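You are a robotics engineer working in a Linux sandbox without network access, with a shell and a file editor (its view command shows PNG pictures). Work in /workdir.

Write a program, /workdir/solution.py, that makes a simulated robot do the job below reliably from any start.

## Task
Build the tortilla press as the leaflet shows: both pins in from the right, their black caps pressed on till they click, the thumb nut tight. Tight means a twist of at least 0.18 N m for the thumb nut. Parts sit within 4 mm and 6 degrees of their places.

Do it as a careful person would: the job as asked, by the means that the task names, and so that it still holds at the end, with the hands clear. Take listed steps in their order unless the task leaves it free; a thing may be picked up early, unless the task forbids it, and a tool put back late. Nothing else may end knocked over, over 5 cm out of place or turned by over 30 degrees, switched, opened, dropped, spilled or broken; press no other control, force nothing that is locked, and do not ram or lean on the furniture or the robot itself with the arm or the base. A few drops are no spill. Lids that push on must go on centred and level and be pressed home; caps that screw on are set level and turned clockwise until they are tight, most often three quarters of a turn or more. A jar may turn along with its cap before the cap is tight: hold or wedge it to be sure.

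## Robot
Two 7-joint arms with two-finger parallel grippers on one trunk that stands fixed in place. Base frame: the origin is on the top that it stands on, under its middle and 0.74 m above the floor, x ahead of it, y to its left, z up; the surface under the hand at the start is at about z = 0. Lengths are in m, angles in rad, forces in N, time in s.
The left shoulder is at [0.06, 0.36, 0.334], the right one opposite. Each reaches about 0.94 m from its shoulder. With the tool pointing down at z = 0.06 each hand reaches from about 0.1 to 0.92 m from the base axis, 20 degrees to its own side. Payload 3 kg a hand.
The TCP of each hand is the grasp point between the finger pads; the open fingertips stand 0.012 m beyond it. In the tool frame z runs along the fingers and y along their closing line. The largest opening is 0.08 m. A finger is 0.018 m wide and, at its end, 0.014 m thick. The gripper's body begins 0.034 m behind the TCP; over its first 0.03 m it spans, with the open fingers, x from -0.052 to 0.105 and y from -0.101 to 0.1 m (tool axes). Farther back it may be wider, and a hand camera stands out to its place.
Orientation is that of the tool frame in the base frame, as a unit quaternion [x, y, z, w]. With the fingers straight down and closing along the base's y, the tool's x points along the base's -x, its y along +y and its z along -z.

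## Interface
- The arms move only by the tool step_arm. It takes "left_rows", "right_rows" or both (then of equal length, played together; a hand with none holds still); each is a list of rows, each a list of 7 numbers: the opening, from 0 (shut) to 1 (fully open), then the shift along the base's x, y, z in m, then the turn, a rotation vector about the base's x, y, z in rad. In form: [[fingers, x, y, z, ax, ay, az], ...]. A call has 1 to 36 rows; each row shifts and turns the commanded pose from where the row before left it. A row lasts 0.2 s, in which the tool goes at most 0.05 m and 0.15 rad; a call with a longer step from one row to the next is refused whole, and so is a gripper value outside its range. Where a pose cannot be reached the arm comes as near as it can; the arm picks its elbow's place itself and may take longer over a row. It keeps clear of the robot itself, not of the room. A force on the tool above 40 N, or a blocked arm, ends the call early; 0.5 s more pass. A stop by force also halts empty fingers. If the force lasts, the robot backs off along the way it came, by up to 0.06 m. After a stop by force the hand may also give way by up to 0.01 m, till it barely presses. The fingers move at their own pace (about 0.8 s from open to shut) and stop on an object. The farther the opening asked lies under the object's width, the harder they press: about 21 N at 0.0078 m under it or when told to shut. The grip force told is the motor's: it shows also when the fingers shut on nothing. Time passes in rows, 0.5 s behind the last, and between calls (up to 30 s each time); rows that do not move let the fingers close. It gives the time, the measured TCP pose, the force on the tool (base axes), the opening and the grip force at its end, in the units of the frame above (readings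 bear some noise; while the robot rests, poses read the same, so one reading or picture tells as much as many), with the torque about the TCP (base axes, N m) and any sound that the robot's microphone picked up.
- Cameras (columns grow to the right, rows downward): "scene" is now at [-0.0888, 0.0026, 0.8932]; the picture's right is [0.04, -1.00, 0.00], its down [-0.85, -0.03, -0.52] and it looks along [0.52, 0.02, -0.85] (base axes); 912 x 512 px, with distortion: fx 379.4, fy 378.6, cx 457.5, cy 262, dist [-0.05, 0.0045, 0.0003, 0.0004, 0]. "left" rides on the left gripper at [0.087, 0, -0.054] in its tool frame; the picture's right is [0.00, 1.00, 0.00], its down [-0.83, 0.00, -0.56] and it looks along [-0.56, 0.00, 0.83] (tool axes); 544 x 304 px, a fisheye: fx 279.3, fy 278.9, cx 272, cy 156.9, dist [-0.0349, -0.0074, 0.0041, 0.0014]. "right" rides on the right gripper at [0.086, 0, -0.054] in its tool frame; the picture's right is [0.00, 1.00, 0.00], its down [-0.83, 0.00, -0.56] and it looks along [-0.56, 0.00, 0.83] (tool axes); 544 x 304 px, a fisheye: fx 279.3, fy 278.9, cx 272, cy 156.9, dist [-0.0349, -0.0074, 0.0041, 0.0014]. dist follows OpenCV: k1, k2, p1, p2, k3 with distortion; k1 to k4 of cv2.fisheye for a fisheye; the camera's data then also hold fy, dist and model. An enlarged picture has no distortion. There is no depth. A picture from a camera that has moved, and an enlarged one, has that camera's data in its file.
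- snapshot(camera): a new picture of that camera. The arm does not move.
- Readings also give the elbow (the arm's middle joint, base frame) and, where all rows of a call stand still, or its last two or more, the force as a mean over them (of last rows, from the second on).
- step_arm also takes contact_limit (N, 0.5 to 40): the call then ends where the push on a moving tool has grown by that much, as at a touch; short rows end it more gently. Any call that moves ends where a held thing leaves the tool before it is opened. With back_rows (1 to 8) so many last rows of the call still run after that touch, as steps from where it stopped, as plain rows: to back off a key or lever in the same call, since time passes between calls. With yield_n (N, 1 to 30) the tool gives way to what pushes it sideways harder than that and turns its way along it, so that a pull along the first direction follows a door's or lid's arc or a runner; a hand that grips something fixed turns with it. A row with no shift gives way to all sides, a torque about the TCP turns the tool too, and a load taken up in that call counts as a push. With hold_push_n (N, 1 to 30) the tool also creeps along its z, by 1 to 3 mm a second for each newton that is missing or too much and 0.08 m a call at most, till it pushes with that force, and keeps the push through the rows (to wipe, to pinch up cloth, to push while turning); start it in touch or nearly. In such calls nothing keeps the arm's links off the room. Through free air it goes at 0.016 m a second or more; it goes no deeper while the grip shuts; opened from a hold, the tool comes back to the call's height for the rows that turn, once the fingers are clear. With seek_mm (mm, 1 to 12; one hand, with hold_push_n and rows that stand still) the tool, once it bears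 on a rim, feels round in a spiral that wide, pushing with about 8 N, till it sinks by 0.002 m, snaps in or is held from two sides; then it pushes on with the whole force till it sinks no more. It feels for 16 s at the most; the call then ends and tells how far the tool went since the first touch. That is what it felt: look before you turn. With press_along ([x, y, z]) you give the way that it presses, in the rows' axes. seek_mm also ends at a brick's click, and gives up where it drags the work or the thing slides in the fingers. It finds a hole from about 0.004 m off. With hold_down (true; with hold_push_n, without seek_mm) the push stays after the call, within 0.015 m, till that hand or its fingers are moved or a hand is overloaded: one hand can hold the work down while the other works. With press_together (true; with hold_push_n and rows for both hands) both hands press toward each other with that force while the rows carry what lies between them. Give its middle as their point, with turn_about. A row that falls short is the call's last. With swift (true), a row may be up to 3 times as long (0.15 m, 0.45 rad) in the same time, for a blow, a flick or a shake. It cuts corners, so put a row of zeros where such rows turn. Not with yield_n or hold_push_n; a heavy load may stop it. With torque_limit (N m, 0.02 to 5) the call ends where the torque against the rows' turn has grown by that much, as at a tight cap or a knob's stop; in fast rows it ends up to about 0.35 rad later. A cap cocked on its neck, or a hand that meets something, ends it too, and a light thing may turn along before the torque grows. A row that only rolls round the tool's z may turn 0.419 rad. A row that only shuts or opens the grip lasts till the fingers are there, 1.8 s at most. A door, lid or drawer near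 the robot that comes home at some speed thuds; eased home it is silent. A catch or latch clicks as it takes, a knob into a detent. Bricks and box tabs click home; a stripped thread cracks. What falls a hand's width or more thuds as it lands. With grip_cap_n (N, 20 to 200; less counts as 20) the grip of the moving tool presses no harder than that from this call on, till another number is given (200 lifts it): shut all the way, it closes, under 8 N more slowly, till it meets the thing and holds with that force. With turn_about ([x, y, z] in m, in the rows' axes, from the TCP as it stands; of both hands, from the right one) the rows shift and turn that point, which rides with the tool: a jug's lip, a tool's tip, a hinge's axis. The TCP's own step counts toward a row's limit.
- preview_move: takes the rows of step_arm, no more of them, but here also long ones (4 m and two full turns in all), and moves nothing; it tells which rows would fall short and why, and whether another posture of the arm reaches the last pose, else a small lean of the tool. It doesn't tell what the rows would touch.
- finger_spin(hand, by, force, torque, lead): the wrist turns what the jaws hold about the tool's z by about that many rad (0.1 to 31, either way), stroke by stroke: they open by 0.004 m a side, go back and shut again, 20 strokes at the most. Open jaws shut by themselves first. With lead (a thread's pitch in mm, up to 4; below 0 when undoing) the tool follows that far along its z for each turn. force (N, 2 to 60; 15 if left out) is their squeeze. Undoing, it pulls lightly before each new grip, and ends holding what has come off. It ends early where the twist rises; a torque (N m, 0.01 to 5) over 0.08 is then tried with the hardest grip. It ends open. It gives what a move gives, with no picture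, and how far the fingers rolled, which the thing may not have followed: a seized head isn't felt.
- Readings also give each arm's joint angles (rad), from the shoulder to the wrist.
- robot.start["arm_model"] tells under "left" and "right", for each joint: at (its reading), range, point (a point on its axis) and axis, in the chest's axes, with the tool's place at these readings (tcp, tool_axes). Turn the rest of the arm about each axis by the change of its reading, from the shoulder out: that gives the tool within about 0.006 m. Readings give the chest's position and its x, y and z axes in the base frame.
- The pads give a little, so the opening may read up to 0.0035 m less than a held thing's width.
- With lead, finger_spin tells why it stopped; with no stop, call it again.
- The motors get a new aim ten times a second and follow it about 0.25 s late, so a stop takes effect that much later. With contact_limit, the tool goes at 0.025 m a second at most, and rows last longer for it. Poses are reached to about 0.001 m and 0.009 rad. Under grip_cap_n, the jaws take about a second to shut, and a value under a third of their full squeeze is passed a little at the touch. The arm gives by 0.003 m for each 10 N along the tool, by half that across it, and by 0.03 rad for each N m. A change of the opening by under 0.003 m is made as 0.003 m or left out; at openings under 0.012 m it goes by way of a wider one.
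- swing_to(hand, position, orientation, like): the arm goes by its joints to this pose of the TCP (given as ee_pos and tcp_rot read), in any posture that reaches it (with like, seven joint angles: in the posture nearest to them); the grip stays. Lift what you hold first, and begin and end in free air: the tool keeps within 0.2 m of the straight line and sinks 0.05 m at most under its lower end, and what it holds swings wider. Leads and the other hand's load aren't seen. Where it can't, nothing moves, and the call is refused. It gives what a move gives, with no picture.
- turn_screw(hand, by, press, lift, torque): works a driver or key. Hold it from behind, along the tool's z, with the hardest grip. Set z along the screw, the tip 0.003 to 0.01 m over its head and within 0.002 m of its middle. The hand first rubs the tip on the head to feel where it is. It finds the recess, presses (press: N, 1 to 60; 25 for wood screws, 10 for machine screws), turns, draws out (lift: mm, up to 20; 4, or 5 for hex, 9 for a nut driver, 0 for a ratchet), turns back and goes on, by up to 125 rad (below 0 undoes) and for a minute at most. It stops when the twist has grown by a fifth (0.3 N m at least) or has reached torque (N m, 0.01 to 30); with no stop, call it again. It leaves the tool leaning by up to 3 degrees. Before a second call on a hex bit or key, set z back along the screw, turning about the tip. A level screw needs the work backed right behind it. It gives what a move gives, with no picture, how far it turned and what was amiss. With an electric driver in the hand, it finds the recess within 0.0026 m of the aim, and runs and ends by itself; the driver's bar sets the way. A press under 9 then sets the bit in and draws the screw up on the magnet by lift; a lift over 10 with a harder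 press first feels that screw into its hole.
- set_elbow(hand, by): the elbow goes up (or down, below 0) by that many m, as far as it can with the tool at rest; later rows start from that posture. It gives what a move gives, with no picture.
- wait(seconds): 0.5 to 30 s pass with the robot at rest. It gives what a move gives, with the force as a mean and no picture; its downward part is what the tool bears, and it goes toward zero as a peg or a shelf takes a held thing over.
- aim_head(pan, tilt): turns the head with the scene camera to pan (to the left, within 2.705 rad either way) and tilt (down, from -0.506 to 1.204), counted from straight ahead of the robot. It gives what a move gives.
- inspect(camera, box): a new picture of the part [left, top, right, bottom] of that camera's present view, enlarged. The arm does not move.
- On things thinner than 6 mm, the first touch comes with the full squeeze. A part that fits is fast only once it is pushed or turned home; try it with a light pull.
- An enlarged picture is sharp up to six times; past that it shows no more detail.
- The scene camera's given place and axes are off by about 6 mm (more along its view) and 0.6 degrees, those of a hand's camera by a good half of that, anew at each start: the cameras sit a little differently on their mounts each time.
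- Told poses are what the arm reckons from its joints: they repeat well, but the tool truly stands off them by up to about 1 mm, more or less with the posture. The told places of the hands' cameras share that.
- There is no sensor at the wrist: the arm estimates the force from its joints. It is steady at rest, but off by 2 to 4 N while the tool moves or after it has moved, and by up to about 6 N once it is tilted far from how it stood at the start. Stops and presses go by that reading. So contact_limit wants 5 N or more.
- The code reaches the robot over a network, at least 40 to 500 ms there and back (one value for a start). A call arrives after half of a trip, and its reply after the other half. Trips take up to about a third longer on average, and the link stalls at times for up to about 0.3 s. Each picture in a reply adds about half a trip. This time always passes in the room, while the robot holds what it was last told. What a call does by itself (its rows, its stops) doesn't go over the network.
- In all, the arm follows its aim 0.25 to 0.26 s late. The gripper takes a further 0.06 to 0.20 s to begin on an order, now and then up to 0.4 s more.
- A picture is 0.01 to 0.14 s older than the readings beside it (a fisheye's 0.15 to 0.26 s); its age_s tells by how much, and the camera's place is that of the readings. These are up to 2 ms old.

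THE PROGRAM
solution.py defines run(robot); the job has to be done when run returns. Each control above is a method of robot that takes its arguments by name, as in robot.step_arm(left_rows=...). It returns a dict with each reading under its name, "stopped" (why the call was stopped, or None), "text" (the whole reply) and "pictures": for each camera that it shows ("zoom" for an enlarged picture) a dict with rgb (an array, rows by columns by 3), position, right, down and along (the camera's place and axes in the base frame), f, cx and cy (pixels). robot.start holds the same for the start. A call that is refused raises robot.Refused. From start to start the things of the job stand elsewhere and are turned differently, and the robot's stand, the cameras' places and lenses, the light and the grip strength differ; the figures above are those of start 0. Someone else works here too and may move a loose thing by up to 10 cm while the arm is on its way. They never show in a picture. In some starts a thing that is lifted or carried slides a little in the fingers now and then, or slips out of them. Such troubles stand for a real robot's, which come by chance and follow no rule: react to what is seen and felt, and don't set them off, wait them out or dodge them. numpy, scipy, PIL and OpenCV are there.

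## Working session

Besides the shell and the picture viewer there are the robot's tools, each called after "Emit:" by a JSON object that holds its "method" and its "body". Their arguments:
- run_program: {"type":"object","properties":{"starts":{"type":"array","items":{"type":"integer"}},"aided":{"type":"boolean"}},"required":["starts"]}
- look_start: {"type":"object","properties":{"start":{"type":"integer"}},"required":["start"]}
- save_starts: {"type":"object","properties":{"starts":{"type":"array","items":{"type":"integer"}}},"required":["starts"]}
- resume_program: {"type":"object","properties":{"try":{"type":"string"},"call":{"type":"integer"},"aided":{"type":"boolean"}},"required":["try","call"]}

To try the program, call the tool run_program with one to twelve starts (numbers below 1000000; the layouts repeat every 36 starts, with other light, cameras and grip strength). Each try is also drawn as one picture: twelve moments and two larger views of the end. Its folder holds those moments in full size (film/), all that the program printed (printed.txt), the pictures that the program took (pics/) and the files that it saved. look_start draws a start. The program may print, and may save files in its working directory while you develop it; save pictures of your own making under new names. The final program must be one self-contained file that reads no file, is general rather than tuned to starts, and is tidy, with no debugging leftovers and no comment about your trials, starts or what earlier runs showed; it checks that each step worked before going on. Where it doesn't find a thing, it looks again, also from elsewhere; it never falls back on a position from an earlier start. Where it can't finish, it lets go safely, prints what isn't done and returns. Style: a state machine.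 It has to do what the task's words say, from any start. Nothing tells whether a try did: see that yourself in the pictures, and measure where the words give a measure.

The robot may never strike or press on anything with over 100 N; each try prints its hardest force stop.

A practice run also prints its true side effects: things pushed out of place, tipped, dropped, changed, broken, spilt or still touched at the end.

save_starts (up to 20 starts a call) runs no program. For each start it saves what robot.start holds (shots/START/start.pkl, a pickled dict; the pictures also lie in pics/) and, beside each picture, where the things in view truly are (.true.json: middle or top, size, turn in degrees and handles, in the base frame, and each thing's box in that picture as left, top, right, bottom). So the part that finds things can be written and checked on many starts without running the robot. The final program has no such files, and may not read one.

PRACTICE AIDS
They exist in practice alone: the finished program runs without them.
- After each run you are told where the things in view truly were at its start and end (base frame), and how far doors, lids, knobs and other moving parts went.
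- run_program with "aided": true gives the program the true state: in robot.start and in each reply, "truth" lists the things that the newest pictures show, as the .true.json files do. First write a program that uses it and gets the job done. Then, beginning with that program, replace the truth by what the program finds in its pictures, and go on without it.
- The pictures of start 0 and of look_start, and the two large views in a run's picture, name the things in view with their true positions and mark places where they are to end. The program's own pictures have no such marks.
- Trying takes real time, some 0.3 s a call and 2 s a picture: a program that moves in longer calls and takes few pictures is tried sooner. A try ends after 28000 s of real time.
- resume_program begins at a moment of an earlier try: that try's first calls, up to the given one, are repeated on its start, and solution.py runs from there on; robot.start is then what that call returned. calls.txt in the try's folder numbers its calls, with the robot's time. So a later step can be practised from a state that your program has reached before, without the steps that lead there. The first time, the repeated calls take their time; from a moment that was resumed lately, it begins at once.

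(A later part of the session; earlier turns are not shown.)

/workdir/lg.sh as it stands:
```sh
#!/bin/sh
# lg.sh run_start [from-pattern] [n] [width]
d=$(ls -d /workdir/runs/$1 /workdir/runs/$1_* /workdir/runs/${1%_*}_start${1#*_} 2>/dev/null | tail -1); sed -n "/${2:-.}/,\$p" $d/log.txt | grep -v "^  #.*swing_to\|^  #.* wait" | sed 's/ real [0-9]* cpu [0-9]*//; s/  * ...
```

```bash
cd /workdir && ./lg.sh 032_14 "choose .plate" 50 200; echo ------; ./lg.sh 032_8 "choose .plate" 60 200
```

```text
== #145 choose [plate]
 plan plate [441.4 -237.1 16. ] 1s right 2.5 g 0.6 (0, -1, 0, 0) pick 0.4/0 place 1.6/0 
== #145 approach [plate]
 #146 t237 r 1r [0. 0. 0.] -> [582.9 -43.7 109.4] F[-0.7 -0.6 -0.7] w45.8 
 resight plate True 0.86 d [0.2 0.4 0. ] [0. -0. 0.1] at [441.7 -236.7 16. ] [-0. -0. 1.]
 #150 t244 r 5r [0.2 0.4 -30. ] -> [425.6 -238.8 84.5] F[-1. -1.5 -0.3] w45.8 
 resight plate True 0.83 d [0.1 -0.1 0.1] [0. -0. 0.] at [441.7 -236.8 16.1] [-0. -0. 1.]
== #151 grasp [plate]
 #152 t248 r 4r [0.1 -0.2 -29.9] {'contact_limit': 8} -> [425.1 -238.6 54.6] F[-1. -1. -0.4] w45.8 
 #153 t249 r 1r [0. 0. 0.] -> [425.1 -238.5 54.7] F[-0.6 -1. 0.2] w29.8 G27 
 #154 t251 r 5r [0. 0. 44.] -> [425.9 -238.1 98.3] F[-0.3 -0.7 -4. ] w29.8 G27 
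== #154 carry [plate]
 load True 0.77 d [-0.3 -0.1 -0.2] [0. -0.1 0.1]
== #158 line_up [plate]
 load True 0.84 d [-0. 0.1 -0.1] [-0.1 -0. 0. ]
 register 0.83 143/180 231/266 d [-0.2 -0.1 0.2] [0. -0. -0.] at [479.6 23.9 0.3] head [0. -0.1 0. ]
 #161 t265 r 6r [-0.2 -0.2 -39.9] -> [487.3 22.7 112.7] F[0. -1.5 -3.8] w29.8 G27 
 load True 0.84 d [-0.1 0.1 -0. ] [-0. -0.1 -0. ]
 register 0.83 153/185 212/248 d [0.1 0.1 0.2] [0. 0. -0.] at [479.6 24. 0.5] head [0.1 -0. 0.1]
== #163 insert [plate]
 #164 t270 r 8r [0. 0. -29.] {'contact_limit': 8} -> [486.6 23.4 96.1] F[-1.1 0.1 -1.2] w30.0 G27 STOP
  6 (right hand): touch
 #165 t281 r 2r [0. 0. 0.] {'press_along': [0.00027678270135185495, 0.0001499114182705423, -0.9999999504589501], 'hold_push_n': 12, 'seek_mm': 4} -> [482.6 26.7 81.3] F[-1. -1.9 -1.5] w29.8 G27 STOP
 the right tool went since the first touch: [-0.0043, 0.0027, -0.0147] |  2 (right hand): it sank and bears again, or is held from two sides; the commanded pose is now the measured one
 #166 t282 r 1r [0. 0. 0.] -> [482.8 26.7 81.4] F[-0.1 -1.2 0.8] w45.6 
 #167 t285 r 6r [0.7 -2.2 60. ] -> [483.2 25.1 140.9] F[-0.5 -1.8 -0.8] w45.6 
== #167 verify [plate]
 register 0.80 287/368 223/270 d [-0.1 -0.2 -0.3] [-0. 0. 0.] at [479.5 23.8 0.2] head [-0.1 -0.2 -0. ]
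 confirm plate 0.41 0.12/0.53/1.0 0.30/0.30/0.2 off [0. 0. 0.] [0. 0. 0.]
 register 0.69 223/398 331/400 d [1.2 0.8 0.3] [0. -0. 0.] at [480.7 24.6 0.5] head [0.8 0.4 0.3]
 confirm plate 0.37 0.19/0.54/1.0 0.26/0.38/1.0 off [0. 0. 0.] [0. 0. 0.]
 register 0.82 285/350 217/262 d [-1.6 -0.1 -0.2] [-0. 0. 0.1] at [479.1 24.5 0.3] head [-0.4 0.3 -0.2]
 confirm plate 0.66 0.69/0.71/1.0 0.83/0.38/0.1 off [-4.3 2.1 -0.2] [0.1 -0.7 -0.8]
PRINT The plate is not seen in its place
== #177 choose [plate]
 plan plate [499.1 26.6 42.1] 1s None
 plan plate [499.1 26.6 42.1] 1s None
== #177 drag [plate]
PRINT Trouble: there is no way to take the plate
== #177 recover [plate]
== #177 search [plate]
 resight plate True 0.79 d [0.1 -0.5 -0.1] [-0. 0.7 -0. ] at [499.2 26.1 42. ] [0. 0. 1.]
== #185 choose [plate]
 plan plate [499.2 26.1 42. ] 0s None
 plan plate [499.2 26.1 42. ] 1s None
== #185 drag [plate]
PRINT Trouble: there is no way to take the plate
== #185 recover [plate]
== #185 search [plate]
 resight plate True 0.77 d [0.2 0. 0.2] [0. 0. 0.] at [499.3 26.1 42.2] [0. 0. 1.]
------
== #169 choose [plate]
 plan plate [388.3 -316.7 15.9] 2s right 3.4 g 0.6 (0, -1, 0, 0) pick 1.1/0 place 1.7/0 
== #169 approach [plate]
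 #170 t297 r 1r [0. 0. 0.] -> [582.7 -96.8 95.6] F[0.3 4.6 -4.5] w45.6 
 resight plate True 0.82 d [-0.6 0.2 0.2] [0. -0. 0.1] at [387.7 -316.5 16.1] [-0. -0. 1.]
 #174 t305 r 5r [-0.6 0.2 -29.8] -> [398.3 -304.1 84.8] F[0.3 2.3 -3.3] w45.6 
 resight plate True 0.82 d [0. -0. 0.2] [0. -0. -0.] at [387.8 -316.5 16.3] [-0. -0. 1.]
== #175 grasp [plate]
 #176 t309 r 4r [0. 0. -29.8] {'contact_limit': 8} -> [398.9 -304.1 54.9] F[-0.7 4. -2.2] w45.6 
 #177 t310 r 1r [0. 0. 0.] -> [398.9 -304. 54.9] F[0.4 3.8 -2.3] w29.6 G30 
 #178 t312 r 5r [0. 0. 44.] -> [397.8 -304.2 99.3] F[-1.2 4.4 -5.9] w29.6 G30 
== #178 carry [plate]
 load True 0.71 d [0.1 -0.2 -0. ] [-0. -0.1 -0. ]
== #181 line_up [plate]
 load True 0.87 d [0. -0.1 0.1] [-0. 0.1 0. ]
 register 0.79 126/172 220/264 d [0. -0.8 0.2] [0. -0. -0.] at [480.1 22.9 0.3] head [0.1 -0.7 -0. ]
 #184 t327 r 6r [0. -0.8 -39.8] -> [488.3 22.7 112.4] F[1.2 4.1 -6.2] w29.6 G30 
 load True 0.89 d [0. -0. 0.1] [0. 0.1 -0. ]
 register 0.76 120/170 195/244 d [0.3 0.1 0.1] [0. 0. 0.] at [480.4 23. 0.4] head [0.4 -0.6 0.1]
 #187 t332 r 5r [0.2 0. 0.2] -> [488.3 22.7 112.4] F[1.1 3.9 -6.2] w29.6 G30 
== #187 insert [plate]
 #188 t334 r 8r [0. 0. -28.3] {'contact_limit': 8} -> [487.2 24. 95.8] F[-0.8 5. -3.9] w29.9 G30 STOP
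  6 (right hand): touch
 #189 t349 r 2r [0. 0. 0.] {'press_along': [-4.72799476556797e-06, 0.0008511410299787661, -0.9999996377682308], 'hold_push_n': 12, 'seek_mm': 4} -> [477.4 22.3 95.5] F[1.4 3.6 1.4] w29.9 G30 
 the right tool went since the first touch: [-0.0101, -0.0016, -0.0007]
PRINT Trouble: the plate does not go in
== #189 recover [plate]
 #190 t350 r 2r [10.7 0.7 17.5] -> [487.3 23.6 110.1] F[0. 4.7 -6.9] w29.9 G30 
 #191 t352 r 5r [-0.2 0.8 39.6] -> [487.5 24.1 149.6] F[0. 1.7 -8.3] w29.9 G30 
== #191 carry [plate]
 load False 0.89 d [0. 0. 0.] [0. 0. 0.]
PRINT Trouble: the plate is not seen in the fingers
== #192 recover [plate]
== #192 carry [plate]
 load False 0.89 d [0. 0. 0.] [0. 0. 0.]
PRINT Trouble: the plate is not seen in the fingers
== #193 recover [plate]
== #193 set_aside [plate]
== #196 lay_down [plate]
 load True 0.50 d [3.9 0.3 -5.2] [0.7 8.1 -0.3]
 #198 t368 r 2r [-0.8 -0.8 -4.7] -> [419.2 -178.8 93.8] F[1. 3.8 -6.3] w29.9 G30 
 #199 t370 r 4r [0. 0. -44.5] {'contact_limit': 8} -> [419.2 -179.9 55.2] F[0.3 2.5 -6.8] w29.9 G30 STOP
  3 (right hand): touch
 #200 t372 r 1r [0. 0. 0.] -> [419.3 -179.9 55.2] F[-0.3 3.5 -4. ] w45.6 
 #201 t374 r 6r [-8.5 -0.9 59.4] -> [411.1 -180.4 114. ] F[-0.9 3.8 -1.8] w45.6 
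== #201 choose [plate]
 plan plate [419.8 -195.5 21.2] 0s right 2.7 g 0.5 (0, -1, 0, 0) pick 0.1/0 place 2.1/0 
== #201 approach [plate]
 #202 t375 r 1r [0. 0. 0.] -> [411.2 -180.4 114. ] F[-1.1 3.9 -1.9] w45.6 
 resight plate True 0.83 d [0.7 -0.8 -5.1] [-0.2 -0.1 -0.2] at [420.5 -196.4 16.1] [0. 0. 1.]
== #205 choose [plate]
 plan plate [420.5 -196.4 16.1] 0s right 2.6 g 0.5 (0, -1, 0, 0) pick 0.1/0 place 2.1/0 
== #205 approach [plate]
 #206 t380 r 1r [0. 0. 0.] -> [419.9 -180. 118. ] F[0.6 2.8 -1.7] w45.6 
 resight plate True 0.85 d [0.5 -0.1 -0. ] [0. -0. -0.] at [421. -196.4 16. ] [0. -0. 1.]
 #210 t385 r 6r [0.5 -0.1 -30. ] -> [421.6 -180.2 83.1] F[0.1 3. -2.5] w45.6 
 resight plate True 0.82 d [-0.1 -0.1 0.2] [-0. 0. -0.] at [420.9 -196.5 16.2] [0. 0. 1.]
== #211 grasp [plate]
 #212 t388 r 4r [-0.1 0. -29.8] {'contact_limit': 8} -> [420.8 -180.5 53.4] F[0.6 1.4 -2.5] w45.6 
 #213 t390 r 1r [0. 0. 0.] -> [420.8 -180.5 53.5] F[1.1 1.8 -1.2] w29.9 G30 
```

```bash
cd /workdir && ./lg.sh 032_27 "choose .plate" 50 220; cat src/85_sight.py
```

```text
== #270 choose [plate]
 plan plate [407.1 -327.9 16. ] 1s right 4.1 g 0.6 (0, -1, 0, 0) pick 1.9/0 place 1.6/0 
== #270 approach [plate]
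 #271 t403 r 1r [0. 0. 0.] -> [574.8 -44.9 106.3] F[-0.5 -2.1 -1.4] w45.6 
 resight plate True 0.86 d [-0.4 1.1 0.2] [0. -0. -0.1] at [406.7 -326.7 16.1] [-0. -0. 1.]
 #275 t408 r 5r [-0.5 1.1 -29.8] -> [412.6 -342.2 84.7] F[-0.8 -2. 0. ] w45.6 
 resight plate True 0.87 d [-0.1 0.1 0.3] [0. 0. 0.] at [406.6 -326.7 16.4] [0. -0. 1.]
== #276 grasp [plate]
 #277 t411 r 4r [0. 0.1 -29.8] {'contact_limit': 8} -> [412.9 -341.9 54.5] F[-0.3 -1.5 0.5] w45.6 
 #278 t412 r 1r [0. 0. 0.] -> [412.9 -341.9 54.5] F[-0.5 -0.7 1.6] w29.7 G42 
 #279 t414 r 5r [0. 0. 44.] -> [412.3 -341.8 98.9] F[0.2 -1.7 -3.8] w29.7 G42 
== #279 carry [plate]
 load True 0.87 d [-0.2 -0.1 -0.2] [-0.1 0. 0.1]
 stopped (right hand): the held thing left the tool; the commanded pose is now the measured one
PRINT Trouble: the right arm was stopped on its way: stopped (right hand): the held thing left the tool; the commanded pose is now the measured one
== #282 recover [plate]
== #282 verify [plate]
 register 0.71 253/400 258/316 d [-0.7 -1.4 -0.2] [-0. 0. -0.] at [477.6 21.4 -0.2] head [-0.5 -0.6 -0.5]
 confirm plate 0.19 0.20/0.55/1.0 0.14/0.43/0.7 off [0. 0. 0.] [0. 0. 0.]
 register 0.69 333/478 276/402 d [0.8 0.7 0.4] [0. -0. -0.] at [478.4 22.2 0.2] head [0.2 0.2 -0. ]
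 confirm plate 0.17 0.20/0.53/1.0 0.14/0.48/1.0 off [0. 0. 0.] [0. 0. 0.]
 register 0.75 243/340 199/250 d [-0.5 0.3 0.4] [-0. 0. 0.1] at [477.8 22.5 0.6] head [-0. 0.4 0.1]
 confirm plate 0.23 0.17/0.64/1.0 0.16/0.27/0.1 off [0. 0. 0.] [0. 0. 0.]
PRINT The plate is not seen in its place
== #292 search [plate]
 resight plate False 0.87 d [0. 0. 0.] [0. 0. 0.] at [502.2 22.2 42.6] [0. 0. 1.]
 find 1s MISSING ['plate'] leads plate 0.21 [480 60 42]
 find 4s MISSING ['plate'] leads plate 0.31 [486 0 48] plate 0.22 [498 74 48]
 find 1s MISSING ['plate'] leads plate 0.31 [508 -13 41] plate 0.27 [500 46 49]
 find 1s MISSING ['plate'] leads plate 0.41 [501 -18 43]
 find 1s MISSING ['plate'] leads plate 0.22 [474 73 42]
 find 1s MISSING ['plate'] leads plate 0.36 [512 -10 42] plate 0.35 [524 8 43]
 find 2s MISSING ['plate'] leads plate 0.34 [508 -13 42] plate 0.24 [506 45 48]
 find 5s MISSING ['plate'] leads
 find 2s MISSING ['plate'] leads plate 0.35 [496 10 48] plate 0.34 [501 -24 44]
 find 2s MISSING ['plate'] leads plate 0.31 [506 0 48]
 find 2s MISSING ['plate'] leads plate 0.36 [502 -20 43] plate 0.27 [488 67 42]
 find 2s MISSING ['plate'] leads plate 0.30 [506 -2 42]
 find 2s MISSING ['plate'] leads plate 0.35 [500 -19 43]
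 find 3s MISSING ['plate'] leads
 find 2s MISSING ['plate'] leads
 find 2s MISSING ['plate'] leads
 find 2s MISSING ['plate'] leads
 find 3s MISSING ['plate'] leads plate 0.38 [497 9 42]
 find 2s MISSING ['plate'] leads plate 0.30 [556 16 48] plate 0.28 [494 20 48]
 find 2s MISSING ['plate'] leads plate 0.35 [487 -2 49] plate 0.26 [478 76 48]
 find 2s MISSING ['plate'] leads plate 0.28 [553 16 48]
 find 2s MISSING ['plate'] leads plate 0.35 [519 -10 48] plate 0.34 [487 -3 48]
 find 2s MISSING ['plate'] leads plate 0.30 [556 15 48]
 find 2s MISSING ['plate'] leads plate 0.36 [498 9 42] plate 0.31 [526 -16 42] plate 0.26 [515 52 48]


# ---------------------------------------------------------------- close looks

def around(points, margin):
    return np.concatenate([points + margin * side * axis for side in (-1, 1) for axis in (X, Y, Z)])


def promise(thing, views, screen):
    """A quick and rough rating of a thing's pose."""
    found, expected = np.sum([edges_found(thing, view, screen, 2 * MM) for view in views], 0)
    return found / (expected + 5)


def confirm(thing, views, screen, reaches):
    """Fit a thing within what is believed of it; gives how well the views then bear it out."""
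    fit([Match(view, thing) for view in views], [thing], screen, np.array(reaches) * MM)
    edges, colour, _ = support(thing, views, screen)
    thing.score = edges * min(1, 0.5 + colour)
    return thing.score


def resight(world, thing, views):
    """Bring a loose thing's pose up to date from close views; tells whether it's still about there."""
    kind, screen = thing.kind, world.solids(thing)
    guesses = [thing.pose] + [thing.pose @ alike for alike in kind.lookalikes if kind.radius < 0.04 or kind is LEVER]
    fits = []
    for guess, reaches in [(thing.pose, [1.5, 1, 0.7])] + [(guess, [5, 4, 3, 2, 1.5, 1]) for guess in guesses]:
        free = Thing(kind, guess).believe(0.6 * reaches[0] * MM, min(15 * DEG, 1.2 * reaches[0] * MM / kind.radius))
        confirm(free, views, screen, reaches)
        rest = Thing(kind, world.at_rest(free, 3 * MM, thing))
        if rest.pose is not free.pose:
            rest.believe((3 * MM, 3 * MM, 0.2 * MM), (0.05 * DEG, 0.05 * DEG, 5 * DEG))
            rest.score = confirm(rest, views, screen, reaches[-4:]) + 0.05
        fits += [free, rest]
    best = max(fits, key=lambda fitted: fitted.score)
    if best.score > PLAIN:
        thing.pose, thing.score = kind.matched(best.pose, thing.pose), best.score
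    return best.score > PLAIN


def sight_load(arm, view):
    """Bring up to date how the load sits in the fingers; tells whether the view shows it there."""
    (thing, grasp, down), tool = arm.load, arm.pose
    screen = arm.cell.world.solids(thing)

    def slipped(shift, pitch):
        return Thing(thing.kind, tool @ frame(Z * PAD_MIDDLE, turn(Y * pitch)) @ frame(shift - Z * PAD_MIDDLE) @ grasp)

    def fitted(guess, loose, reaches):
        guess.believe(np.array([loose, 0.3, loose]) * MM, np.array([0.4, 1.5 * loose, 0.6]) * DEG, tool[:3, :3])
        confirm(guess, [view], screen, reaches)
        return guess

    best = fitted(slipped(0 * Z, 0), 0.25, [1.5, 1, 0.7, 0.5])
    best.score += 0.05
    if best.score < 0.9:
        ways = np.unique(unit(np.array([down, -tool[2, :3]]) * (1, 0, 1)).round(1), axis=0)
        pitch = max(4 * MM / thing.kind.radius, 2.5 * DEG)
        pitches = np.arange(-int(35 * DEG / pitch), 35 * DEG / pitch) * pitch
        slips = [slipped(way * slide, pitch) for way in ways for slide in np.arange(-6, 31, 3) * MM for pitch in pitches]
        for guess in [slipped(0 * Z, 0), *sorted(slips, key=lambda slip: promise(slip, [view], screen))[-4:]]:
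            best = max(best, fitted(guess, 2, [3, 2, 1.5, 1, 0.7, 0.5]), key=lambda guess: guess.score)
    if best.score > PLAIN:
        thing.pose, thing.score = best.pose, best.score
        arm.hold(thing)
    return best.score > PLAIN


def precarious(arm):
    """Whether the load is held by the very ends of the fingers only."""
    pad = apply(arm.pose, PAD[PAD[:, 2] < 9 * MM] + Y * (arm.width / 2 - 1.5 * MM))
    return arm.load.thing.solids.distances(pad).min() > 0.5 * MM


def witness(cell):
    """A picture of the whole press by the scene camera."""
    corners = apply(cell.world.base.pose, patch((0, 0), (0.15, 0.13), (0, 0.14)))
    return cell.look(cell.head, np.eye(4), corners, Estimate(shift=0.6 * MM, rotation=LOCKED))


def register(world, views, head, arm=None):
    """Set the press, with all that is built into it, where a hand's views and the scene camera's show it;
    gives how well they do. The load of the arm, if one is given, is fitted along with it."""
    base = world.base
    base.move_to(BASE.resting(Z, base.position * (1, 1, 0), np.arctan2(*base.pose[1::-1, 0])))
    base.believe(np.array([2, 2, 0.5]) * MM, np.array([0.05, 0.05, 0.6]) * DEG)
    matches = [Match(view, thing) for thing in world.press for view in (*views, head)]
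    loads = [arm.load.thing] if arm else []
    for load in loads:
        load.believe(np.array([0.7, 0.2, 0.3]) * MM, np.array([0.2, 0.3, 0.3]) * DEG, arm.pose[:3, :3])
    fit(matches + [Match(view, load) for load in loads for view in (views[-1], head)], [base, head.stance, *loads],
        world.solids(*world.press, *loads), np.array([4, 3, 2, 1.5, 1, 0.7]) * MM)
    for load in loads:
        arm.hold(load)
    shares = np.array([edges_found(thing, view, world.solids(thing), 0.8 * MM) for view, thing in matches])
    return (shares[:, 0].sum() + 6) / (shares[:, 1].sum() + 10)
```

```bash
cd /workdir && sed -n '/== #279 carry/,/== #282 verify/p' runs/032_start27/log.txt | cut -c1-250; ls runs/032_start27/ov | awk -F_ '$1>=279 && $1<=300' | tr '\n' ' '; cat ov.py; ls runs/032_start8/ov | awk -F_ '$1>=180 && $1<=200' | tr '\n' ' '
```

```text
== #279 carry [plate] real 655 cpu 131
   load True 0.87 d [-0.2 -0.1 -0.2] [-0.1  0.   0.1]
  #281 t420 r swing_to  -> [499.  -94.3 247.7] F[ 0.  -1.  -4.4] w29.7 G42 
  #282 t422 r swing_to  -> [492.9  -1.4 180.4] F[ 0.4 -1.6  0.5] w0.0 G30 STOP
      stopped (right hand): the held thing left the tool; the commanded pose is now the measured one
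PRINT Trouble: the right arm was stopped on its way: stopped (right hand): the held thing left the tool; the commanded pose is now the measured one
== #282 recover [plate] real 664 cpu 134
== #282 verify [plate] real 664 cpu 134
0280_load.jpg 0284_conf.jpg 0284_head.jpg 0284_reg.jpg 0288_conf.jpg 0288_head.jpg 0288_reg.jpg 0292_conf.jpg 0292_head.jpg 0292_reg.jpg 0300_find0.jpg 0300_find1.jpg 0300_see.jpg import sys,glob
from PIL import Image, ImageDraw
run,cols,size=sys.argv[1],int(sys.argv[2]),int(sys.argv[3])
d=sorted(glob.glob("/workdir/runs/"+(run.replace("_","_start") if "_" in run else run+"*")))[-1]
fs=[]
for a in sys.argv[4:]:
    if a[0]=='p': fs+=sorted(glob.glob(f'{d}/pics/{int(a[1:]):03}_*.png'))
    elif a[0]=='f': fs+=sorted(glob.glob(f'{d}/film/{a[1:]}*'))
    else:
        n,_,t=a.partition('_'); fs+=sorted(glob.glob(f'{d}/ov/{int(n):04}_{t}*'))
ims=[Image.open(f).convert('RGB') for f in fs]
h=max(int(size*i.size[1]/i.size[0]) for i in ims)
im=Image.new('RGB',(cols*size,h*((len(fs)+cols-1)//cols)))
for i,(a,f) in enumerate(zip(ims,fs)):
    a=a.resize((size,int(size*a.size[1]/a.size[0])),Image.LANCZOS)
    if '/pics/' in f: a=a.point(lambda v:int(255*(v/255)**.7))
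    ImageDraw.Draw(a).text((3,3),f.split('/')[-1][:-4],fill='yellow')
    im.paste(a,(size*(i%cols),h*(i//cols)))
im.save('/workdir/v/a.png'); print(im.size,[i.size for i in ims])
0182_load.jpg 0183_head.jpg 0183_reg.jpg 0185_load.jpg 0186_head.jpg 0186_reg.jpg 0192_load.jpg 0193_load.jpg 0197_load.jpg 
```

```bash
cd /workdir && cat src/40_find.py
```

```text
# ---------------------------------------------------------------- finding things

TONE_SPREAD = np.array([0.085, 0.085, 0.45], np.float32)
DIRECTIONS, GUESSES = 8, 25
SURE, LIKELY, PLAIN, FAINT = 0.68, 0.6, 0.5, 0.4
LOCKED = 1e-5
TABLE = (0.12, -0.5), (0.82, 0.54)


def tones(colours):
    """Redness, blueness and brightness of colours, on log scales."""
    logs = np.log(colours)
    return np.stack([logs[..., 0] - logs[..., 1], logs[..., 2] - logs[..., 1], logs.mean(-1)], -1)


def likeness(measured, tone):
    if tone is None:
        return np.ones(measured.shape[:-1])
    tone = np.float32(tone)
    misfit = (measured - tone) / np.maximum(TONE_SPREAD, 0.35 * np.abs(tone))
    return np.exp(-0.5 * np.einsum('...i,...i', misfit, misfit))


def tones_at(view, points):
    return tones(view.colours(view.project(points)[:, None], 2)[:, 0])


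def in_sight(view, points, screen):
    """Which of the points the view shows."""
    seen = view.contains(view.project(points))
    seen[seen] = ~Solids.join([screen, view.screen]).hide(points[seen], view.eye)
    return seen


def edges_found(thing, view, screen, tolerance=0.6 * MM):
    """How many of the thing's edge points the view bears out, and how many it should show."""
    traced = trace(view, thing, Solids.join([screen, view.screen]))
    if len(traced.points) < 8:
        return 0, 0
    points = apply(thing.pose, traced.points)
    span = max(tolerance * view.scale(points.mean(0)), 1.2)
    offsets, strengths = find_edges(view, view.project(points), traced.normals, 2 * span)
    weights = np.where(traced.outer, 1, 0.5)
    return strengths * np.exp(-0.5 * (offsets / span) ** 2) @ weights, weights.sum()


def support(thing, views, screen, tolerance=0.6 * MM):
    """How well the views bear out a thing's pose: the share of its edges that are there, the share of its
    body that has its colour, and from how many standpoints it is wholly seen."""
    edges, colours, shares = [], [], Counter()
    core = apply(thing.pose, thing.shape.core)
    for view in views:
        seen = in_sight(view, core, screen)
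        found, expected = edges_found(thing, view, screen, tolerance)
        if seen.any() and expected:
            edges.append(seen.mean() * found / expected)
            colours.append(seen.mean() * likeness(tones_at(view, core[seen]) - view.white, thing.kind.tone).mean())
            shares[id(view.stance)] += seen.mean()
    total = max(shares.total(), 1e-6)
    return sum(edges) / total, sum(colours) / total, sum(min(share, 1) for share in shares.values())


class Chart:
    """The views from one standpoint, laid flat on the table like a map."""

    PITCH = 1.25 * MM

    def __init__(self, views, low, high):
        self.eye, self.white, self.screen = views[0].eye, views[0].white, views[0].screen
        self.low, self.size = low, np.ceil((high - low) / self.PITCH).astype(int)
        image = np.full((*self.size[::-1], 3), 60, np.float32)
        shown = np.zeros(self.size[::-1], np.uint8)
        for view in sorted(views, key=lambda v: v.f):
            lens = np.array([[view.f, 0, view.centre[0]], [0, view.f, view.centre[1]], [0, 0, 1]])
            ground = np.array([self.PITCH * X, self.PITCH * Y, np.r_[low, 0] - view.eye]).T
            warp = partial(cv2.warpPerspective, M=lens @ view.pose[:3, :3].T @ ground, dsize=tuple(self.size),
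                           flags=cv2.INTER_LINEAR | cv2.WARP_INVERSE_MAP, borderMode=cv2.BORDER_TRANSPARENT)
            warp(cv2.GaussianBlur(view.rgb.astype(np.float32), (5, 5), 1) + BLACK_LEVEL, dst=image)
            warp(np.ones(view.size[::-1], np.uint8), dst=shown)
        self.shown = cv2.erode(shown, np.ones((5, 5)), borderValue=0) > 0
        self.tones = (tones(cv2.blur(image, (3, 3))) - self.white).astype(np.float32)
        mixed = cv2.transform(np.log(image), TONES.T)
        across, down = (cv2.Sobel(mixed, -1, *order, scale=0.25) for order in ((1, 0), (0, 1)))
        total = np.ones((1, 3), np.float32)
        xx, xy, yy = (cv2.transform(a * b, total) for a, b in ((across, across), (across, down), (down, down)))
        strength = (xx + yy) / (xx + yy + (2 * EDGE_CONTRAST) ** 2) * self.shown * 255
        direction = np.round(np.arctan2(2 * xy, xx - yy) / (2 * np.pi) * DIRECTIONS).astype(np.int8) % DIRECTIONS
        sharp = [(strength * (direction == k)).astype(np.uint8) for k in range(DIRECTIONS)]
        self.edges = [np.maximum(sharp[k], np.maximum(sharp[k - 1], sharp[(k + 1) % DIRECTIONS]) // 4 * 3)
                      for k in range(DIRECTIONS)]

    def cells(self, points):
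        """Where points appear on the chart."""
        flat = self.eye[:2] + (points[..., :2] - self.eye[:2]) * self.eye[2] / (self.eye[2] - points[..., 2:])
        return (flat - self.low) / self.PITCH

    def indices(self, points):
        cells = np.clip(np.round(self.cells(points)), 0, self.size - 1).astype(np.int32)
        return cells[..., 0] + cells[..., 1] * self.size[0]

    def unexplained(self, things):
        """The part of the chart that is shown and isn't taken up by these things."""
        mask = self.shown.astype(np.uint8)
        for thing in things:
            for hull in thing.shape.hulls:
                cells = np.round(self.cells(apply(thing.pose, hull))).astype(np.int32)
                cv2.fillConvexPoly(mask, cv2.convexHull(cells), 0)
        return mask

    def prepare(self, kind, step):
        """Lay out what the search for that kind looks up: edges by direction, then its colour."""
        spread = np.ones((max(int(step / self.PITCH) | 1, 3),) * 2, np.uint8)
        colour = (255 * likeness(self.tones, kind.tone) * self.shown).astype(np.uint8)
        self.maps = np.stack([cv2.dilate(e, spread) for e in self.edges] + [colour])

    def hints(self, kind, places, things):
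        """How much each place looks like such a thing, by its colour and by edges near it."""
        width = 2 * int(1.3 * kind.shape.solids.halves[0].min() / self.PITCH) + 5
        free = self.unexplained([thing for thing in things if thing.kind.holds])
        busy = cv2.dilate(np.max(self.edges, 0) * free, np.ones((width, width), np.uint8))
        indices = self.indices(places)
        return np.minimum(self.maps[-1].take(indices) * 2.0, busy.take(indices)) * free.take(indices) / 255

    def scores(self, kind, places, rotations, thorough):
        """How well such a thing would match in each turn (rows) at each place (columns)."""
        middle, indices = places.mean(0), self.indices(places)[:, None]
        scores = []
        for rotation in rotations:
            pose = frame(middle, rotation)
            if not (thorough and scores):
                eye = apply(inverse(pose), self.eye)
                local, tangents, _ = kind.shape.outline(eye)
                keep = np.arange(0, len(local), max(1, len(local) // (140 if thorough else 36)))
                if thorough:
                    lifted = local[keep] + 0.4 * MM * unit(eye - local[keep])
                    keep = keep[~kind.shape.solids.grown(-0.15 * MM).hide(lifted, eye)]
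                local = np.concatenate([local[keep], local[keep] + MM * tangents[keep], kind.shape.core[::2], [0 * Z]])
            cells = self.cells(apply(pose, local))
            edge, ahead, core = np.split(cells[:-1] - cells[-1], [len(keep), 2 * len(keep)])
            layers = np.round((np.arctan2(*(ahead - edge).T[::-1]) / np.pi + 0.5) * DIRECTIONS) % DIRECTIONS
            layers = np.r_[layers, np.full(len(core), DIRECTIONS)]
            columns, rows = np.round(np.concatenate([edge, core])).T
            offsets = (columns + (rows + layers * self.size[1]) * self.size[0]).astype(np.int32)
            weights = np.repeat(np.float32([0.7 / len(edge), 0.3 / len(core)]) / 255, [len(edge), len(core)])
            scores.append(self.maps.take(indices + offsets, mode='clip') @ weights)
        return np.array(scores)


class Search:
    """Looks for things in a set of views, within a part of the table."""

    def __init__(self, world, views, low=TABLE[0], high=TABLE[1], doubt=LOCKED):
        self.world, self.views, self.low, self.high, self.doubt = world, views, np.array(low), np.array(high), doubt

    @cached_property
    def charts(self):
        standpoints = {}
        for view in self.views:
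            standpoints.setdefault(id(view.stance), []).append(view)
        return [Chart(group, self.low - 0.17, self.high + 0.17) for group in standpoints.values()]

    def places(self, kind, up):
        """Where the middle of such a thing could be, resting on the table or on what is known."""
        xs, ys = (np.arange(a, b, kind.step) for a, b in zip(self.low, self.high))
        grid = np.stack([*np.meshgrid(xs, ys), np.zeros((len(ys), len(xs)))], -1)
        heights = np.zeros(grid.shape[:2], int)
        for thing in self.world.things:
            if kind.holds:
                for pose, half in zip(thing.solids.poses, thing.solids.halves):
                    inside = (np.abs((grid - pose[:3, 3]) @ pose[:3, :2]) < half[:2]).all(-1)
                    if pose[2, 2] > 0.99:
                        heights[inside] = np.maximum(heights[inside], round((pose[2, 3] + half[2]) / (2 * MM)))
        width = 2 * int(0.7 * kind.radius / kind.step) + 1
        places = []
        if self.doubt > MM:
            return np.concatenate([grid.reshape(-1, 3) + Z * self.doubt * k for k in (-1.5, 0, 1.5)])
        for level in np.unique(heights[heights < 30]):
            near = cv2.dilate((heights == level).astype(np.uint8), np.ones((width, width), np.uint8)) > 0
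            places.append(grid[near & (heights <= level)] + kind.resting(up, Z * 2 * MM * level, 0)[:3, 3])
        return np.concatenate(places)

    def guesses(self, kind):
        """Rough poses for such a thing, the likeliest first."""
        for chart in self.charts:
            chart.prepare(kind, kind.step)
        rough = sorted((guess for up in kind.rests for guess in self.scan(kind, up)), key=lambda guess: -guess[0])
        for chart in self.charts:
            chart.prepare(kind, kind.step / 3)
        fine = sorted((self.sharpen(kind, pose) for _, pose in rough[:GUESSES]), key=lambda guess: -guess[0])
        distinct = []
        for _, pose in fine:
            if all(np.abs(step_between(pose, other) / np.repeat([kind.step, 0.3], 3)).max() > 1 for other in distinct):
                distinct.append(pose)
        return distinct

    def seen_from(self, kind, places):
        """For each chart (rows), whether it shows each place."""
        seen = np.array([chart.shown.take(chart.indices(places)) for chart in self.charts])
        if kind.holds:
            screen = self.world.screen()
            seen &= [~Solids.join([screen, chart.screen]).hide(places, chart.eye) for chart in self.charts]
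        return seen

    def scores(self, kind, places, rotations, seen, thorough=False):
        scores = np.zeros((len(rotations), len(places)), np.float32)
        for chart, shown in zip(self.charts, seen):
            if shown.any():
                scores[:, shown] += chart.scores(kind, places[shown], rotations, thorough)
        return scores / (seen.sum(0) + 0.3)

    def scan(self, kind, up):
        """The best poses, with their scores, among all places and all turns about the upright."""
        flat = kind.corners - np.outer(kind.corners @ up, up)
        count = int(np.ceil(2 * np.pi * np.linalg.norm(flat, axis=1).max() / (1.5 * kind.step)))
        yaws = np.arange(1 if kind.turned and up[2] else count) * 2 * np.pi / count
        if any(abs(up @ twin[:3, :3] @ up - 1) < 1e-6 for twin in kind.twins[1:]):
            yaws = yaws[yaws < np.pi]
        rotations = [kind.resting(up, 0 * Z, yaw)[:3, :3] for yaw in yaws]
        places = self.places(kind, up)
        hints = np.array([chart.hints(kind, places, self.world.things) if kind.holds else np.ones(len(places))
                          for chart in self.charts])
        places, hints = places[hints.max(0) > 0.5], hints[:, hints.max(0) > 0.5]
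        tile = np.clip(0.8 * kind.step / np.ptp(kind.corners @ up), 0.05, 0.3) if kind.holds else 0.3
        tiles = np.round(places / (tile, tile, 0.02)) @ (1, 100, 10000)
        for label in np.unique(tiles):
            group = places[tiles == label]
            seen = self.seen_from(kind, group)
            keep = (hints[:, tiles == label] * seen).sum(0) > 0.5 * np.maximum(seen.sum(0), 1)
            scores = self.scores(kind, group[keep], rotations, seen[:, keep])
            for _ in range(3):
                if scores.max(initial=0) > 0.2:
                    turned, i = np.unravel_index(scores.argmax(), scores.shape)
                    yield scores[turned, i], frame(group[keep][i], rotations[turned])
                    scores[:, np.linalg.norm(group[keep, :2] - group[keep][i, :2], axis=1) < 3 * kind.step] = 0

    def sharpen(self, kind, pose):
        """The best pose close to a rough one, with its score."""
        offsets = np.arange(-4, 5) * kind.step / 3
        lowest = apply(pose, kind.corners)[:, 2].min()
        lifts = [k * 6 * MM for k in (0, -1, -2, 1) if k == 0 or kind.holds and lowest + k * 6 * MM > -MM]
        places = pose[:3, 3] + np.stack(np.meshgrid(offsets, offsets, lifts), -1).reshape(-1, 3)
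        yaws = [0] if kind.turned and abs(pose[2, 2]) > 0.9 else offsets[[4, 1, 2, 3, 5, 6, 7]] * 1.3 / kind.radius
        rotations = [turn(Z * yaw) @ pose[:3, :3] for yaw in yaws]
        seen = self.seen_from(kind, pose[None, :3, 3]).repeat(len(places), 1)
        scores = self.scores(kind, places, rotations, seen, True)
        turned, i = np.unravel_index(scores.argmax(), scores.shape)
        return scores[turned, i], frame(places[i], rotations[turned])

    def settle(self, kind, pose, reach=None, limber=1):
        """Fit such a thing from that pose on; gives it with its score."""
        screen = self.world.solids()
        thing = Thing(kind, pose)
        views = choose_views(self.views, thing, screen)
        matches, reach = [Match(view, thing) for view in views], reach or 0.5 * kind.step + 2 * MM
        thing.believe((0.02, 0.02, self.doubt), (self.doubt, self.doubt, 10 * DEG))
        fit(matches, [thing], screen, reach * np.array([1, 0.7]))
        if kind.holds:
            thing.believe(3 * MM, limber * 12 * DEG * min(1, 25 * MM / kind.radius))
        fit(matches, [thing], screen, reach * np.array([0.6, 0.4, 0.28, 0.2]))
        return self.rated(thing)

    def rated(self, thing):
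        world, kind = self.world, thing.kind
        screen = world.screen() if kind.holds else world.solids()
        edges, colour, worth = support(thing, choose_views(self.views, thing, screen), screen,
                                       max(MM, 0.009 * kind.radius))
        thing.score = edges * min(1, 0.5 + colour) * min(1, 0.6 + 0.25 * worth)
        if kind.holds:
            core = apply(thing.pose, thing.shape.core)
            clash = (world.solids().distances(core).min(0) < -MM) | (core[:, 2] < -MM)
            seated = any(np.linalg.norm(seat[:3, 3] - thing.position) < 4 * MM for seat in world.seats(kind))
            thing.score += 0.22 * seated - world.distrust(thing)
            thing.score *= clash.mean() <= (0.55 if seated else 0)
        return thing

    def polished(self, thing):
        """The best fit among the thing, its look-alikes and some leaning poses."""
        kind, best = thing.kind, thing
        others = [thing.pose @ alike for alike in kind.lookalikes]
        if kind.holds and thing.score < SURE:
            others += [nudged(thing.pose, np.r_[0, 0, MM, 22 * DEG * axis]) for axis in (X, Y, -X, -Y)]
        for pose in others:
            other = self.settle(kind, pose, limber=2)
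            best = other if other.score > best.score else best
        again = self.settle(kind, best.pose, 2 * MM, limber=2)
        return again if again.score > best.score - 0.03 else best

    def candidates(self, kind):
        """Fitted poses for such a thing: in the seats that are made for it, and wherever else it seems to be."""
        seats = self.world.seats(kind)
        found = [self.settle(kind, seat, 2 * MM) for seat in seats]
        if sum(thing.score > SURE for thing in found) < self.wanted.count(kind):
            for pose in self.guesses(kind):
                found.append(self.settle(kind, pose))
                sure = [thing.position for thing in found if thing.score > SURE]
                apart = sum(all(np.linalg.norm(p - q) > 10 * MM for q in sure[:i]) for i, p in enumerate(sure))
                if len(found) >= len(seats) + (3 if apart >= self.wanted.count(kind) else 8 if kind.holds else 4):
                    break
        return found

    def find(self, kinds, least=SURE):
        """Look for these things and add to the world those that score that much; gives the kinds that weren't
        found. The candidates that are left over stay in `leads`."""
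        self.wanted, self.leads = list(kinds), []
        for kind in dict.fromkeys(kinds):
            self.leads = self.accept(self.leads + self.candidates(kind), SURE)
        self.leads = self.accept(self.leads, least)
        return self.wanted

    def accept(self, pool, least):
        """Take the best candidates into the world, as far as they score that much; gives the others."""
        while pool := sorted((c for c in pool if c.kind in self.wanted and c.score > 0.2), key=lambda c: c.score):
            best = pool[-1]
            if best.score < least - 0.2:
                break
            if not best.fitted:
                pool[-1] = self.polished(best)
                pool[-1].fitted = True
            elif best.score < least:
                break
            else:
                self.world.things.append(best)
                self.wanted.remove(best.kind)
                reach = best.kind.radius + 0.03
                pool = [self.rated(c) if np.linalg.norm(c.position - best.position) < reach + c.kind.radius else c
                        for c in pool[:-1]]
        return pool


def choose_views(views, thing, screen):
    """From each standpoint the view that shows the most of the thing; for a large one, all that show it."""
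    core = apply(thing.pose, thing.shape.core)
    best = {}
    for view in views:
        share = view.contains(view.project(core), 6).mean()
        key = id(view.stance) if thing.kind.radius < 0.07 else id(view)
        if share > 0.2 and (share, view.f) > best.get(key, (0, 0))[:2]:
            best[key] = share, view.f, view
    return [view for _, _, view in best.values() if in_sight(view, core, screen).mean() > 0.2]


def sight_base(views, low, high):
    """Where the press base seems to be to a camera whose seat isn't known yet; None if it isn't seen."""
    search = Search(World(), views, low, high, doubt=8 * MM)
    fits = [search.settle(BASE, shifted(pose, share * (views[0].eye - pose[:3, 3])))
            for pose in search.guesses(BASE)[:4] for share in (-0.01, 0, 0.01)]
    best = max(fits, key=lambda thing: thing.score, default=None)
    return search.polished(best) if best and best.score > PLAIN else None


def calibrate(views, fixtures, reaches, sightings=()):
    """Adjust the cameras' seats and the places of flat fixtures until all views agree.

    `sightings` tell for some views where they showed the first fixture; the fit starts from there."""
    for thing in fixtures:
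        thing.pose = thing.kind.resting(Z, thing.position * (1, 1, 0), np.arctan2(*thing.pose[1::-1, 0]))
        thing.believe((0.02, 0.02, 0.1 * MM), (0.02 * DEG, 0.02 * DEG, 2 * DEG))
    for view, seen in sightings:
        change = fixtures[0].pose @ inverse(seen)
        view.stance.pose = frame(view.stance.position + apply(change, view.eye) - view.eye,
                                 change[:3, :3] @ view.stance.pose[:3, :3])
    matches = [Match(view, thing) for thing in fixtures for view in choose_views(views, thing, Solids())]
    free = {id(e): e for view, thing in matches for e in (thing, view.mount, view.stance)}
    fit(matches, list(free.values()), Solids(), np.array(reaches) * MM)


def take_white(views, base):
    """Note the tone in which each camera shows the top of the press base."""
    points = apply(base.pose, np.mgrid[-80:81:20, -60:61:20, 33:34].reshape(3, -1).T * MM)
    for white in {id(view.white): view.white for view in views}.values():
        samples = [tones_at(view, points[seen]) for view in views if view.white is white
                   for seen in [in_sight(view, points, Solids())] if seen.any()]
        if samples:
            white[:] = np.median(np.concatenate(samples), 0)
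```

```bash
cd /workdir && cat src/35_world.py src/80_survey.py; python3 ov.py 032_27 3 520 284_reg 284_head 288_reg 292_reg; cp v/a.png v/b.png;  python3 ov.py 032_8 3 520 185_load 186_head 192_load
```

```text
class Thing(Estimate):
    """Something on the table."""

    def __init__(self, kind, pose):
        super().__init__(pose, kind.shape)
        self.kind, self.fitted, self.score = kind, False, 0.0

    @property
    def corners(self):
        return apply(self.pose, self.kind.corners)


class World:
    """The room's fixed obstacles, the things on the table, and the places where a thing was looked for in vain."""

    def __init__(self):
        self.room, self.things, self.misses = Solids(), [], []

    def solids(self, *ignored):
        return Solids.join([thing.solids for thing in self.things if thing not in ignored])

    def obstacles(self, *ignored):
        return Solids.join([self.room, self.solids(*ignored)])

    def screen(self):
        """What may hide a place from a camera."""
        return Solids.join([self.solids(), *(stand.solids.grown(6 * MM) for stand in self.all(LEAFLET))])

    def distrust(self, thing):
        return 0.12 * sum(np.linalg.norm(miss - thing.position) < 10 * MM for miss in self.misses)

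    @property
    def base(self):
        return self.all(BASE)[0]

    @property
    def press(self):
        return [self.base, *self.base.riders]

    def all(self, kind):
        return [thing for thing in self.things if thing.kind is kind]

    def level_under(self, thing, *ignored):
        """The height of the level surface that is nearest under the thing."""
        corners = thing.corners
        bottom = corners[:, 2].min()
        foot = corners[corners[:, 2] < bottom + 2 * MM].mean(0)
        solids = self.solids(thing, *ignored)
        tops = solids.poses[:, 2, 3] + solids.halves[:, 2]
        under = (np.abs(solids.local(foot[None])[:, 0, :2]) < solids.halves[:, :2]).all(1)
        return tops[under & (solids.poses[:, 2, 2] > 0.99) & (tops < bottom + 3 * MM)].max(initial=0)

    def seats(self, kind):
        return [board.pose @ seat for board in self.things for seat in board.kind.seats.get(kind, ())]

    def at_rest(self, thing, doubt, *ignored):
        """The thing's pose set level on its surface or in its seat, if it's within `doubt` of that."""
        kind, pose = thing.kind, thing.pose
        up = pose[2, :3]
        if kind.turned and abs(up[2]) < 0.5:
            face, bottom = unit(up * (1, 1, 0)), -np.hypot(*kind.corners[:, :2].T).max()
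        else:
            face = np.round(up)
            bottom = (kind.corners @ face).min()
        seats = [seat[2, 3] for seat in self.seats(kind) if np.linalg.norm(seat[:3, 3] - thing.position) < 8 * MM]
        height = seats[0] if seats else self.level_under(thing, *ignored) - bottom
        if angle_between(face, up) < doubt / max(kind.radius, 20 * MM) and abs(pose[2, 3] - height) < doubt:
            return frame((*pose[:2, 3], height), turn_onto(pose[:3, :3] @ face, Z) @ pose[:3, :3])
        return pose


# ---------------------------------------------------------------- surveying the table

def blocks(*bounds):
    """Boxes from their bounds in mm."""
    shape = Shape(1000)
    for xs, ys, zs in bounds:
        shape.box(xs, ys, zs)
    return shape.solids


ENVELOPE = blocks(((-400, 1300), (-900, 900), (-50, 0)), ((-400, 1300), (548, 700), (0, 1500)),
                  ((-400, 1300), (-900, -510), (0, 300)), ((-130, 50), (-50, 50), (0, 1000)))
UNSEEN_PARTS = blocks(((280, 900), (-500, 540), (0, 125)))
UNSEEN_STAND = blocks(((80, 380), (-260, 310), (0, 270)))
OVERVIEWS = [((0.5, 0.17), 0, 0.29), ((0.46, 0.13), -90 * DEG, 0.29)]


def patch(centre, half, heights=(0, 0.04)):
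    """The corners of a level box."""
    return np.array([(centre[0] + a * half[0], centre[1] + b * half[1], z)
                     for a in (-1, 1) for b in (-1, 1) for z in heights])


def scene_views(cell, low=TABLE[0], high=TABLE[1]):
    """Park the arms, and take enlarged pictures of the scene camera that cover that part of the table."""
    cell.park()
    counts = np.ceil(np.subtract(high, low) / (0.24, 0.35))
    size = np.subtract(high, low) / counts
    return [cell.look(cell.head, np.eye(4), patch(low + size * (i + 0.5, j + 0.5), size / 2 + 0.015), cell.head_stance)
            for i in range(int(counts[0])) for j in range(int(counts[1]))]


def standpoint():
    return Estimate(shift=0.5 * MM, rotation=0.03 * DEG)


def region(spot, reach):
    """The corners of the part of the table that lies within reach of the spot."""
    return np.clip([spot[:2] - reach, spot[:2] + reach], *TABLE)


def survey(cell):
    """Find the press base, calibrate the cameras on it, and find what stays put; gives the views taken."""
    world = cell.world
    world.room, world.things = Solids.join([ENVELOPE, UNSEEN_PARTS, UNSEEN_STAND]), []
    views = scene_views(cell)
    base = sight_base(views, (0.3, -0.25), (0.72, 0.25))
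    if not base:
        raise Trouble('the press base is not to be seen')
    calibrate(views, [base], [2, 2, 1.5, 1], [(views[0], base.pose)])
    take_white(views, base)
    world.things.append(base)
    unseen = [UNSEEN_STAND] * len(Search(world, views, (0.1, -0.25), (0.45, 0.25)).find([LEAFLET], FAINT))
    world.room = Solids.join([ENVELOPE, UNSEEN_PARTS, *unseen])
    tiles, sightings = [], []
    for arm in cell.arms:
        for (x, y), heading, range_ in OVERVIEWS:
            arm.stand_to_see(np.array([x, base.position[1] + y * arm.side, 0.13]), range_, heading * arm.side, 20 * DEG)
            stance = standpoint()
            view = arm.look(patch(base.position, (0.14, 0.1), [0.032]), stance)
            seen = sight_base([view], *region(base.position, 0.04))
            if seen:
                sightings.append((view, seen.pose))
            middles = [np.array([x, base.position[1] + y * arm.side, 0]) for x in (0.27, 0.46, 0.66) for y in (0.19, 0.39)]
            tiles += [arm.look(patch(middle, (0.115, 0.115)), stance) for middle in middles]
        arm.park()
    if len({id(view.mount) for view, _ in sightings}) < len(cell.arms):
        raise Trouble('a hand camera does not see the press base')
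    views += [view for view, _ in sightings]
    calibrate(views, [base], [2, 2, 1.5, 1], sightings)
    take_white(views, base)
    views += tiles
    world.room = Solids.join([ENVELOPE, *unseen])
    for stand in world.all(LEAFLET):
        world.things.remove(stand)
        fits = [Search(world, views).settle(LEAFLET, stand.pose @ placed(x, 0, 0)) for x in range(-15, 16, 5)]
        world.things.append(max(fits, key=lambda fitted: fitted.score))
    if Search(world, views).find([PIN_BOARD, POST_BOARD], FAINT):
        raise Trouble('the boards with the parts are not to be seen')
    calibrate(views, [thing for thing in world.things if thing.kind is not LEAFLET], [3, 2, 1.5, 1])
    return views


def blind_spot(world, views, low, high):
    """The middle of the part of the table that the views show least well."""
    xs, ys = (np.arange(a, b, 0.02) for a, b in zip(low, high))
    points = np.stack(np.meshgrid(xs, ys, [0.015]), -1).reshape(-1, 3)
    screen, sharpness = world.screen(), {}
    for view in views:
        shown = in_sight(view, points, screen) * np.minimum(view.f / np.linalg.norm(points - view.eye, axis=1) * MM, 3)
        sharpness[id(view.stance)] = np.maximum(sharpness.get(id(view.stance), 0), shown)
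    lack = 0.6 ** sum(sharpness.values()) * (screen.distances(points + 0.03 * Z).min(0) > 0)
    for stand in world.all(LEAFLET):
        lack *= stand.solids.distances(points).min(0) > 0.016
    lack *= np.hypot(points[:, 0] - 0.06, np.abs(points[:, 1]) - 0.36) > 0.12
    nearness = np.exp(-((points[:, None] - points[None]) ** 2).sum(2) / 0.08 ** 2)
    return points[(nearness @ lack * (lack > 0)).argmax()]


def look_closely(cell, spot, half):
    """Two views of a patch of the table by a hand's camera, from different sides."""
    arm, views = cell.arms_for(spot)[0], []
    arm.other.park()
    for _ in range(2):
        arm.stand_to_see(spot, 0.16 + half, earlier=views)
        views.append(arm.look(patch(spot, (half, half), spot[2] + np.array([-0.02, 0.02])), standpoint()))
    return views


def hunt(cell, kinds, views, low=TABLE[0], high=TABLE[1], looks=20):
    """Search the views for these things. While some are missing, look closely at what might be one of them, or
    else at what the views show least well; gives the kinds that stay missing."""
    world, search = cell.world, Search(cell.world, views, low, high)
    missing, leads = search.find(kinds), search.leads
    for look in range(looks):
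        if not missing:
            break
        lead = max((lead for lead in leads if lead.kind in missing), key=lambda lead: lead.score, default=None)
        follow = lead and lead.score > (FAINT if look % 2 else PLAIN)
        spot, half = (lead.position, lead.kind.radius + 0.03) if follow else (blind_spot(world, views, low, high), 0.11)
        close = look_closely(cell, spot, half)
        views, search = views + close, Search(world, close, *region(spot, 0.03 if follow else half))
        missing = search.find(missing, LIKELY if follow else SURE)
        leads = [other for other in leads + search.leads
                 if not follow or np.linalg.norm(other.position - spot) > 0.02]
    return missing


def seek(cell, thing):
    """Look afresh for a thing: where it was last known, round there, and all over the table."""
    world, spot = cell.world, thing.position
    world.things.remove(thing)
    views = look_closely(cell, spot, thing.kind.radius + 0.05)
    if resight(world, thing, views) and thing.score - world.distrust(thing) > LIKELY:
        world.things.append(thing)
    elif hunt(cell, [thing.kind], views, *region(spot, 0.05), looks=0):
        views += scene_views(cell)
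        if hunt(cell, [thing.kind], views, *region(spot, 0.15), looks=5):
            hunt(cell, [thing.kind], views)


def seek_press(cell):
    """Make sure that the press stands where it's believed to, and else find it again."""
    world, base = cell.world, cell.world.base
    cell.park()
    if register(world, [], witness(cell)) < PLAIN:
        bare = World()
        low, high = region(base.position, 0.12)
        if Search(bare, scene_views(cell, low - 0.1, high + 0.1), low, high).find([BASE], FAINT):
            raise Trouble('the press is not to be seen')
        turns = [bare.base.pose, bare.base.pose @ HALF_TURNS[2]]
        base.move_to(max(turns, key=lambda pose: pose[:3, 0] @ base.pose[:3, 0]))
(1560, 1040) [(544, 544), (912, 514), (544, 544), (544, 544)]
(1560, 520) [(544, 544), (912, 514), (544, 544)]
```

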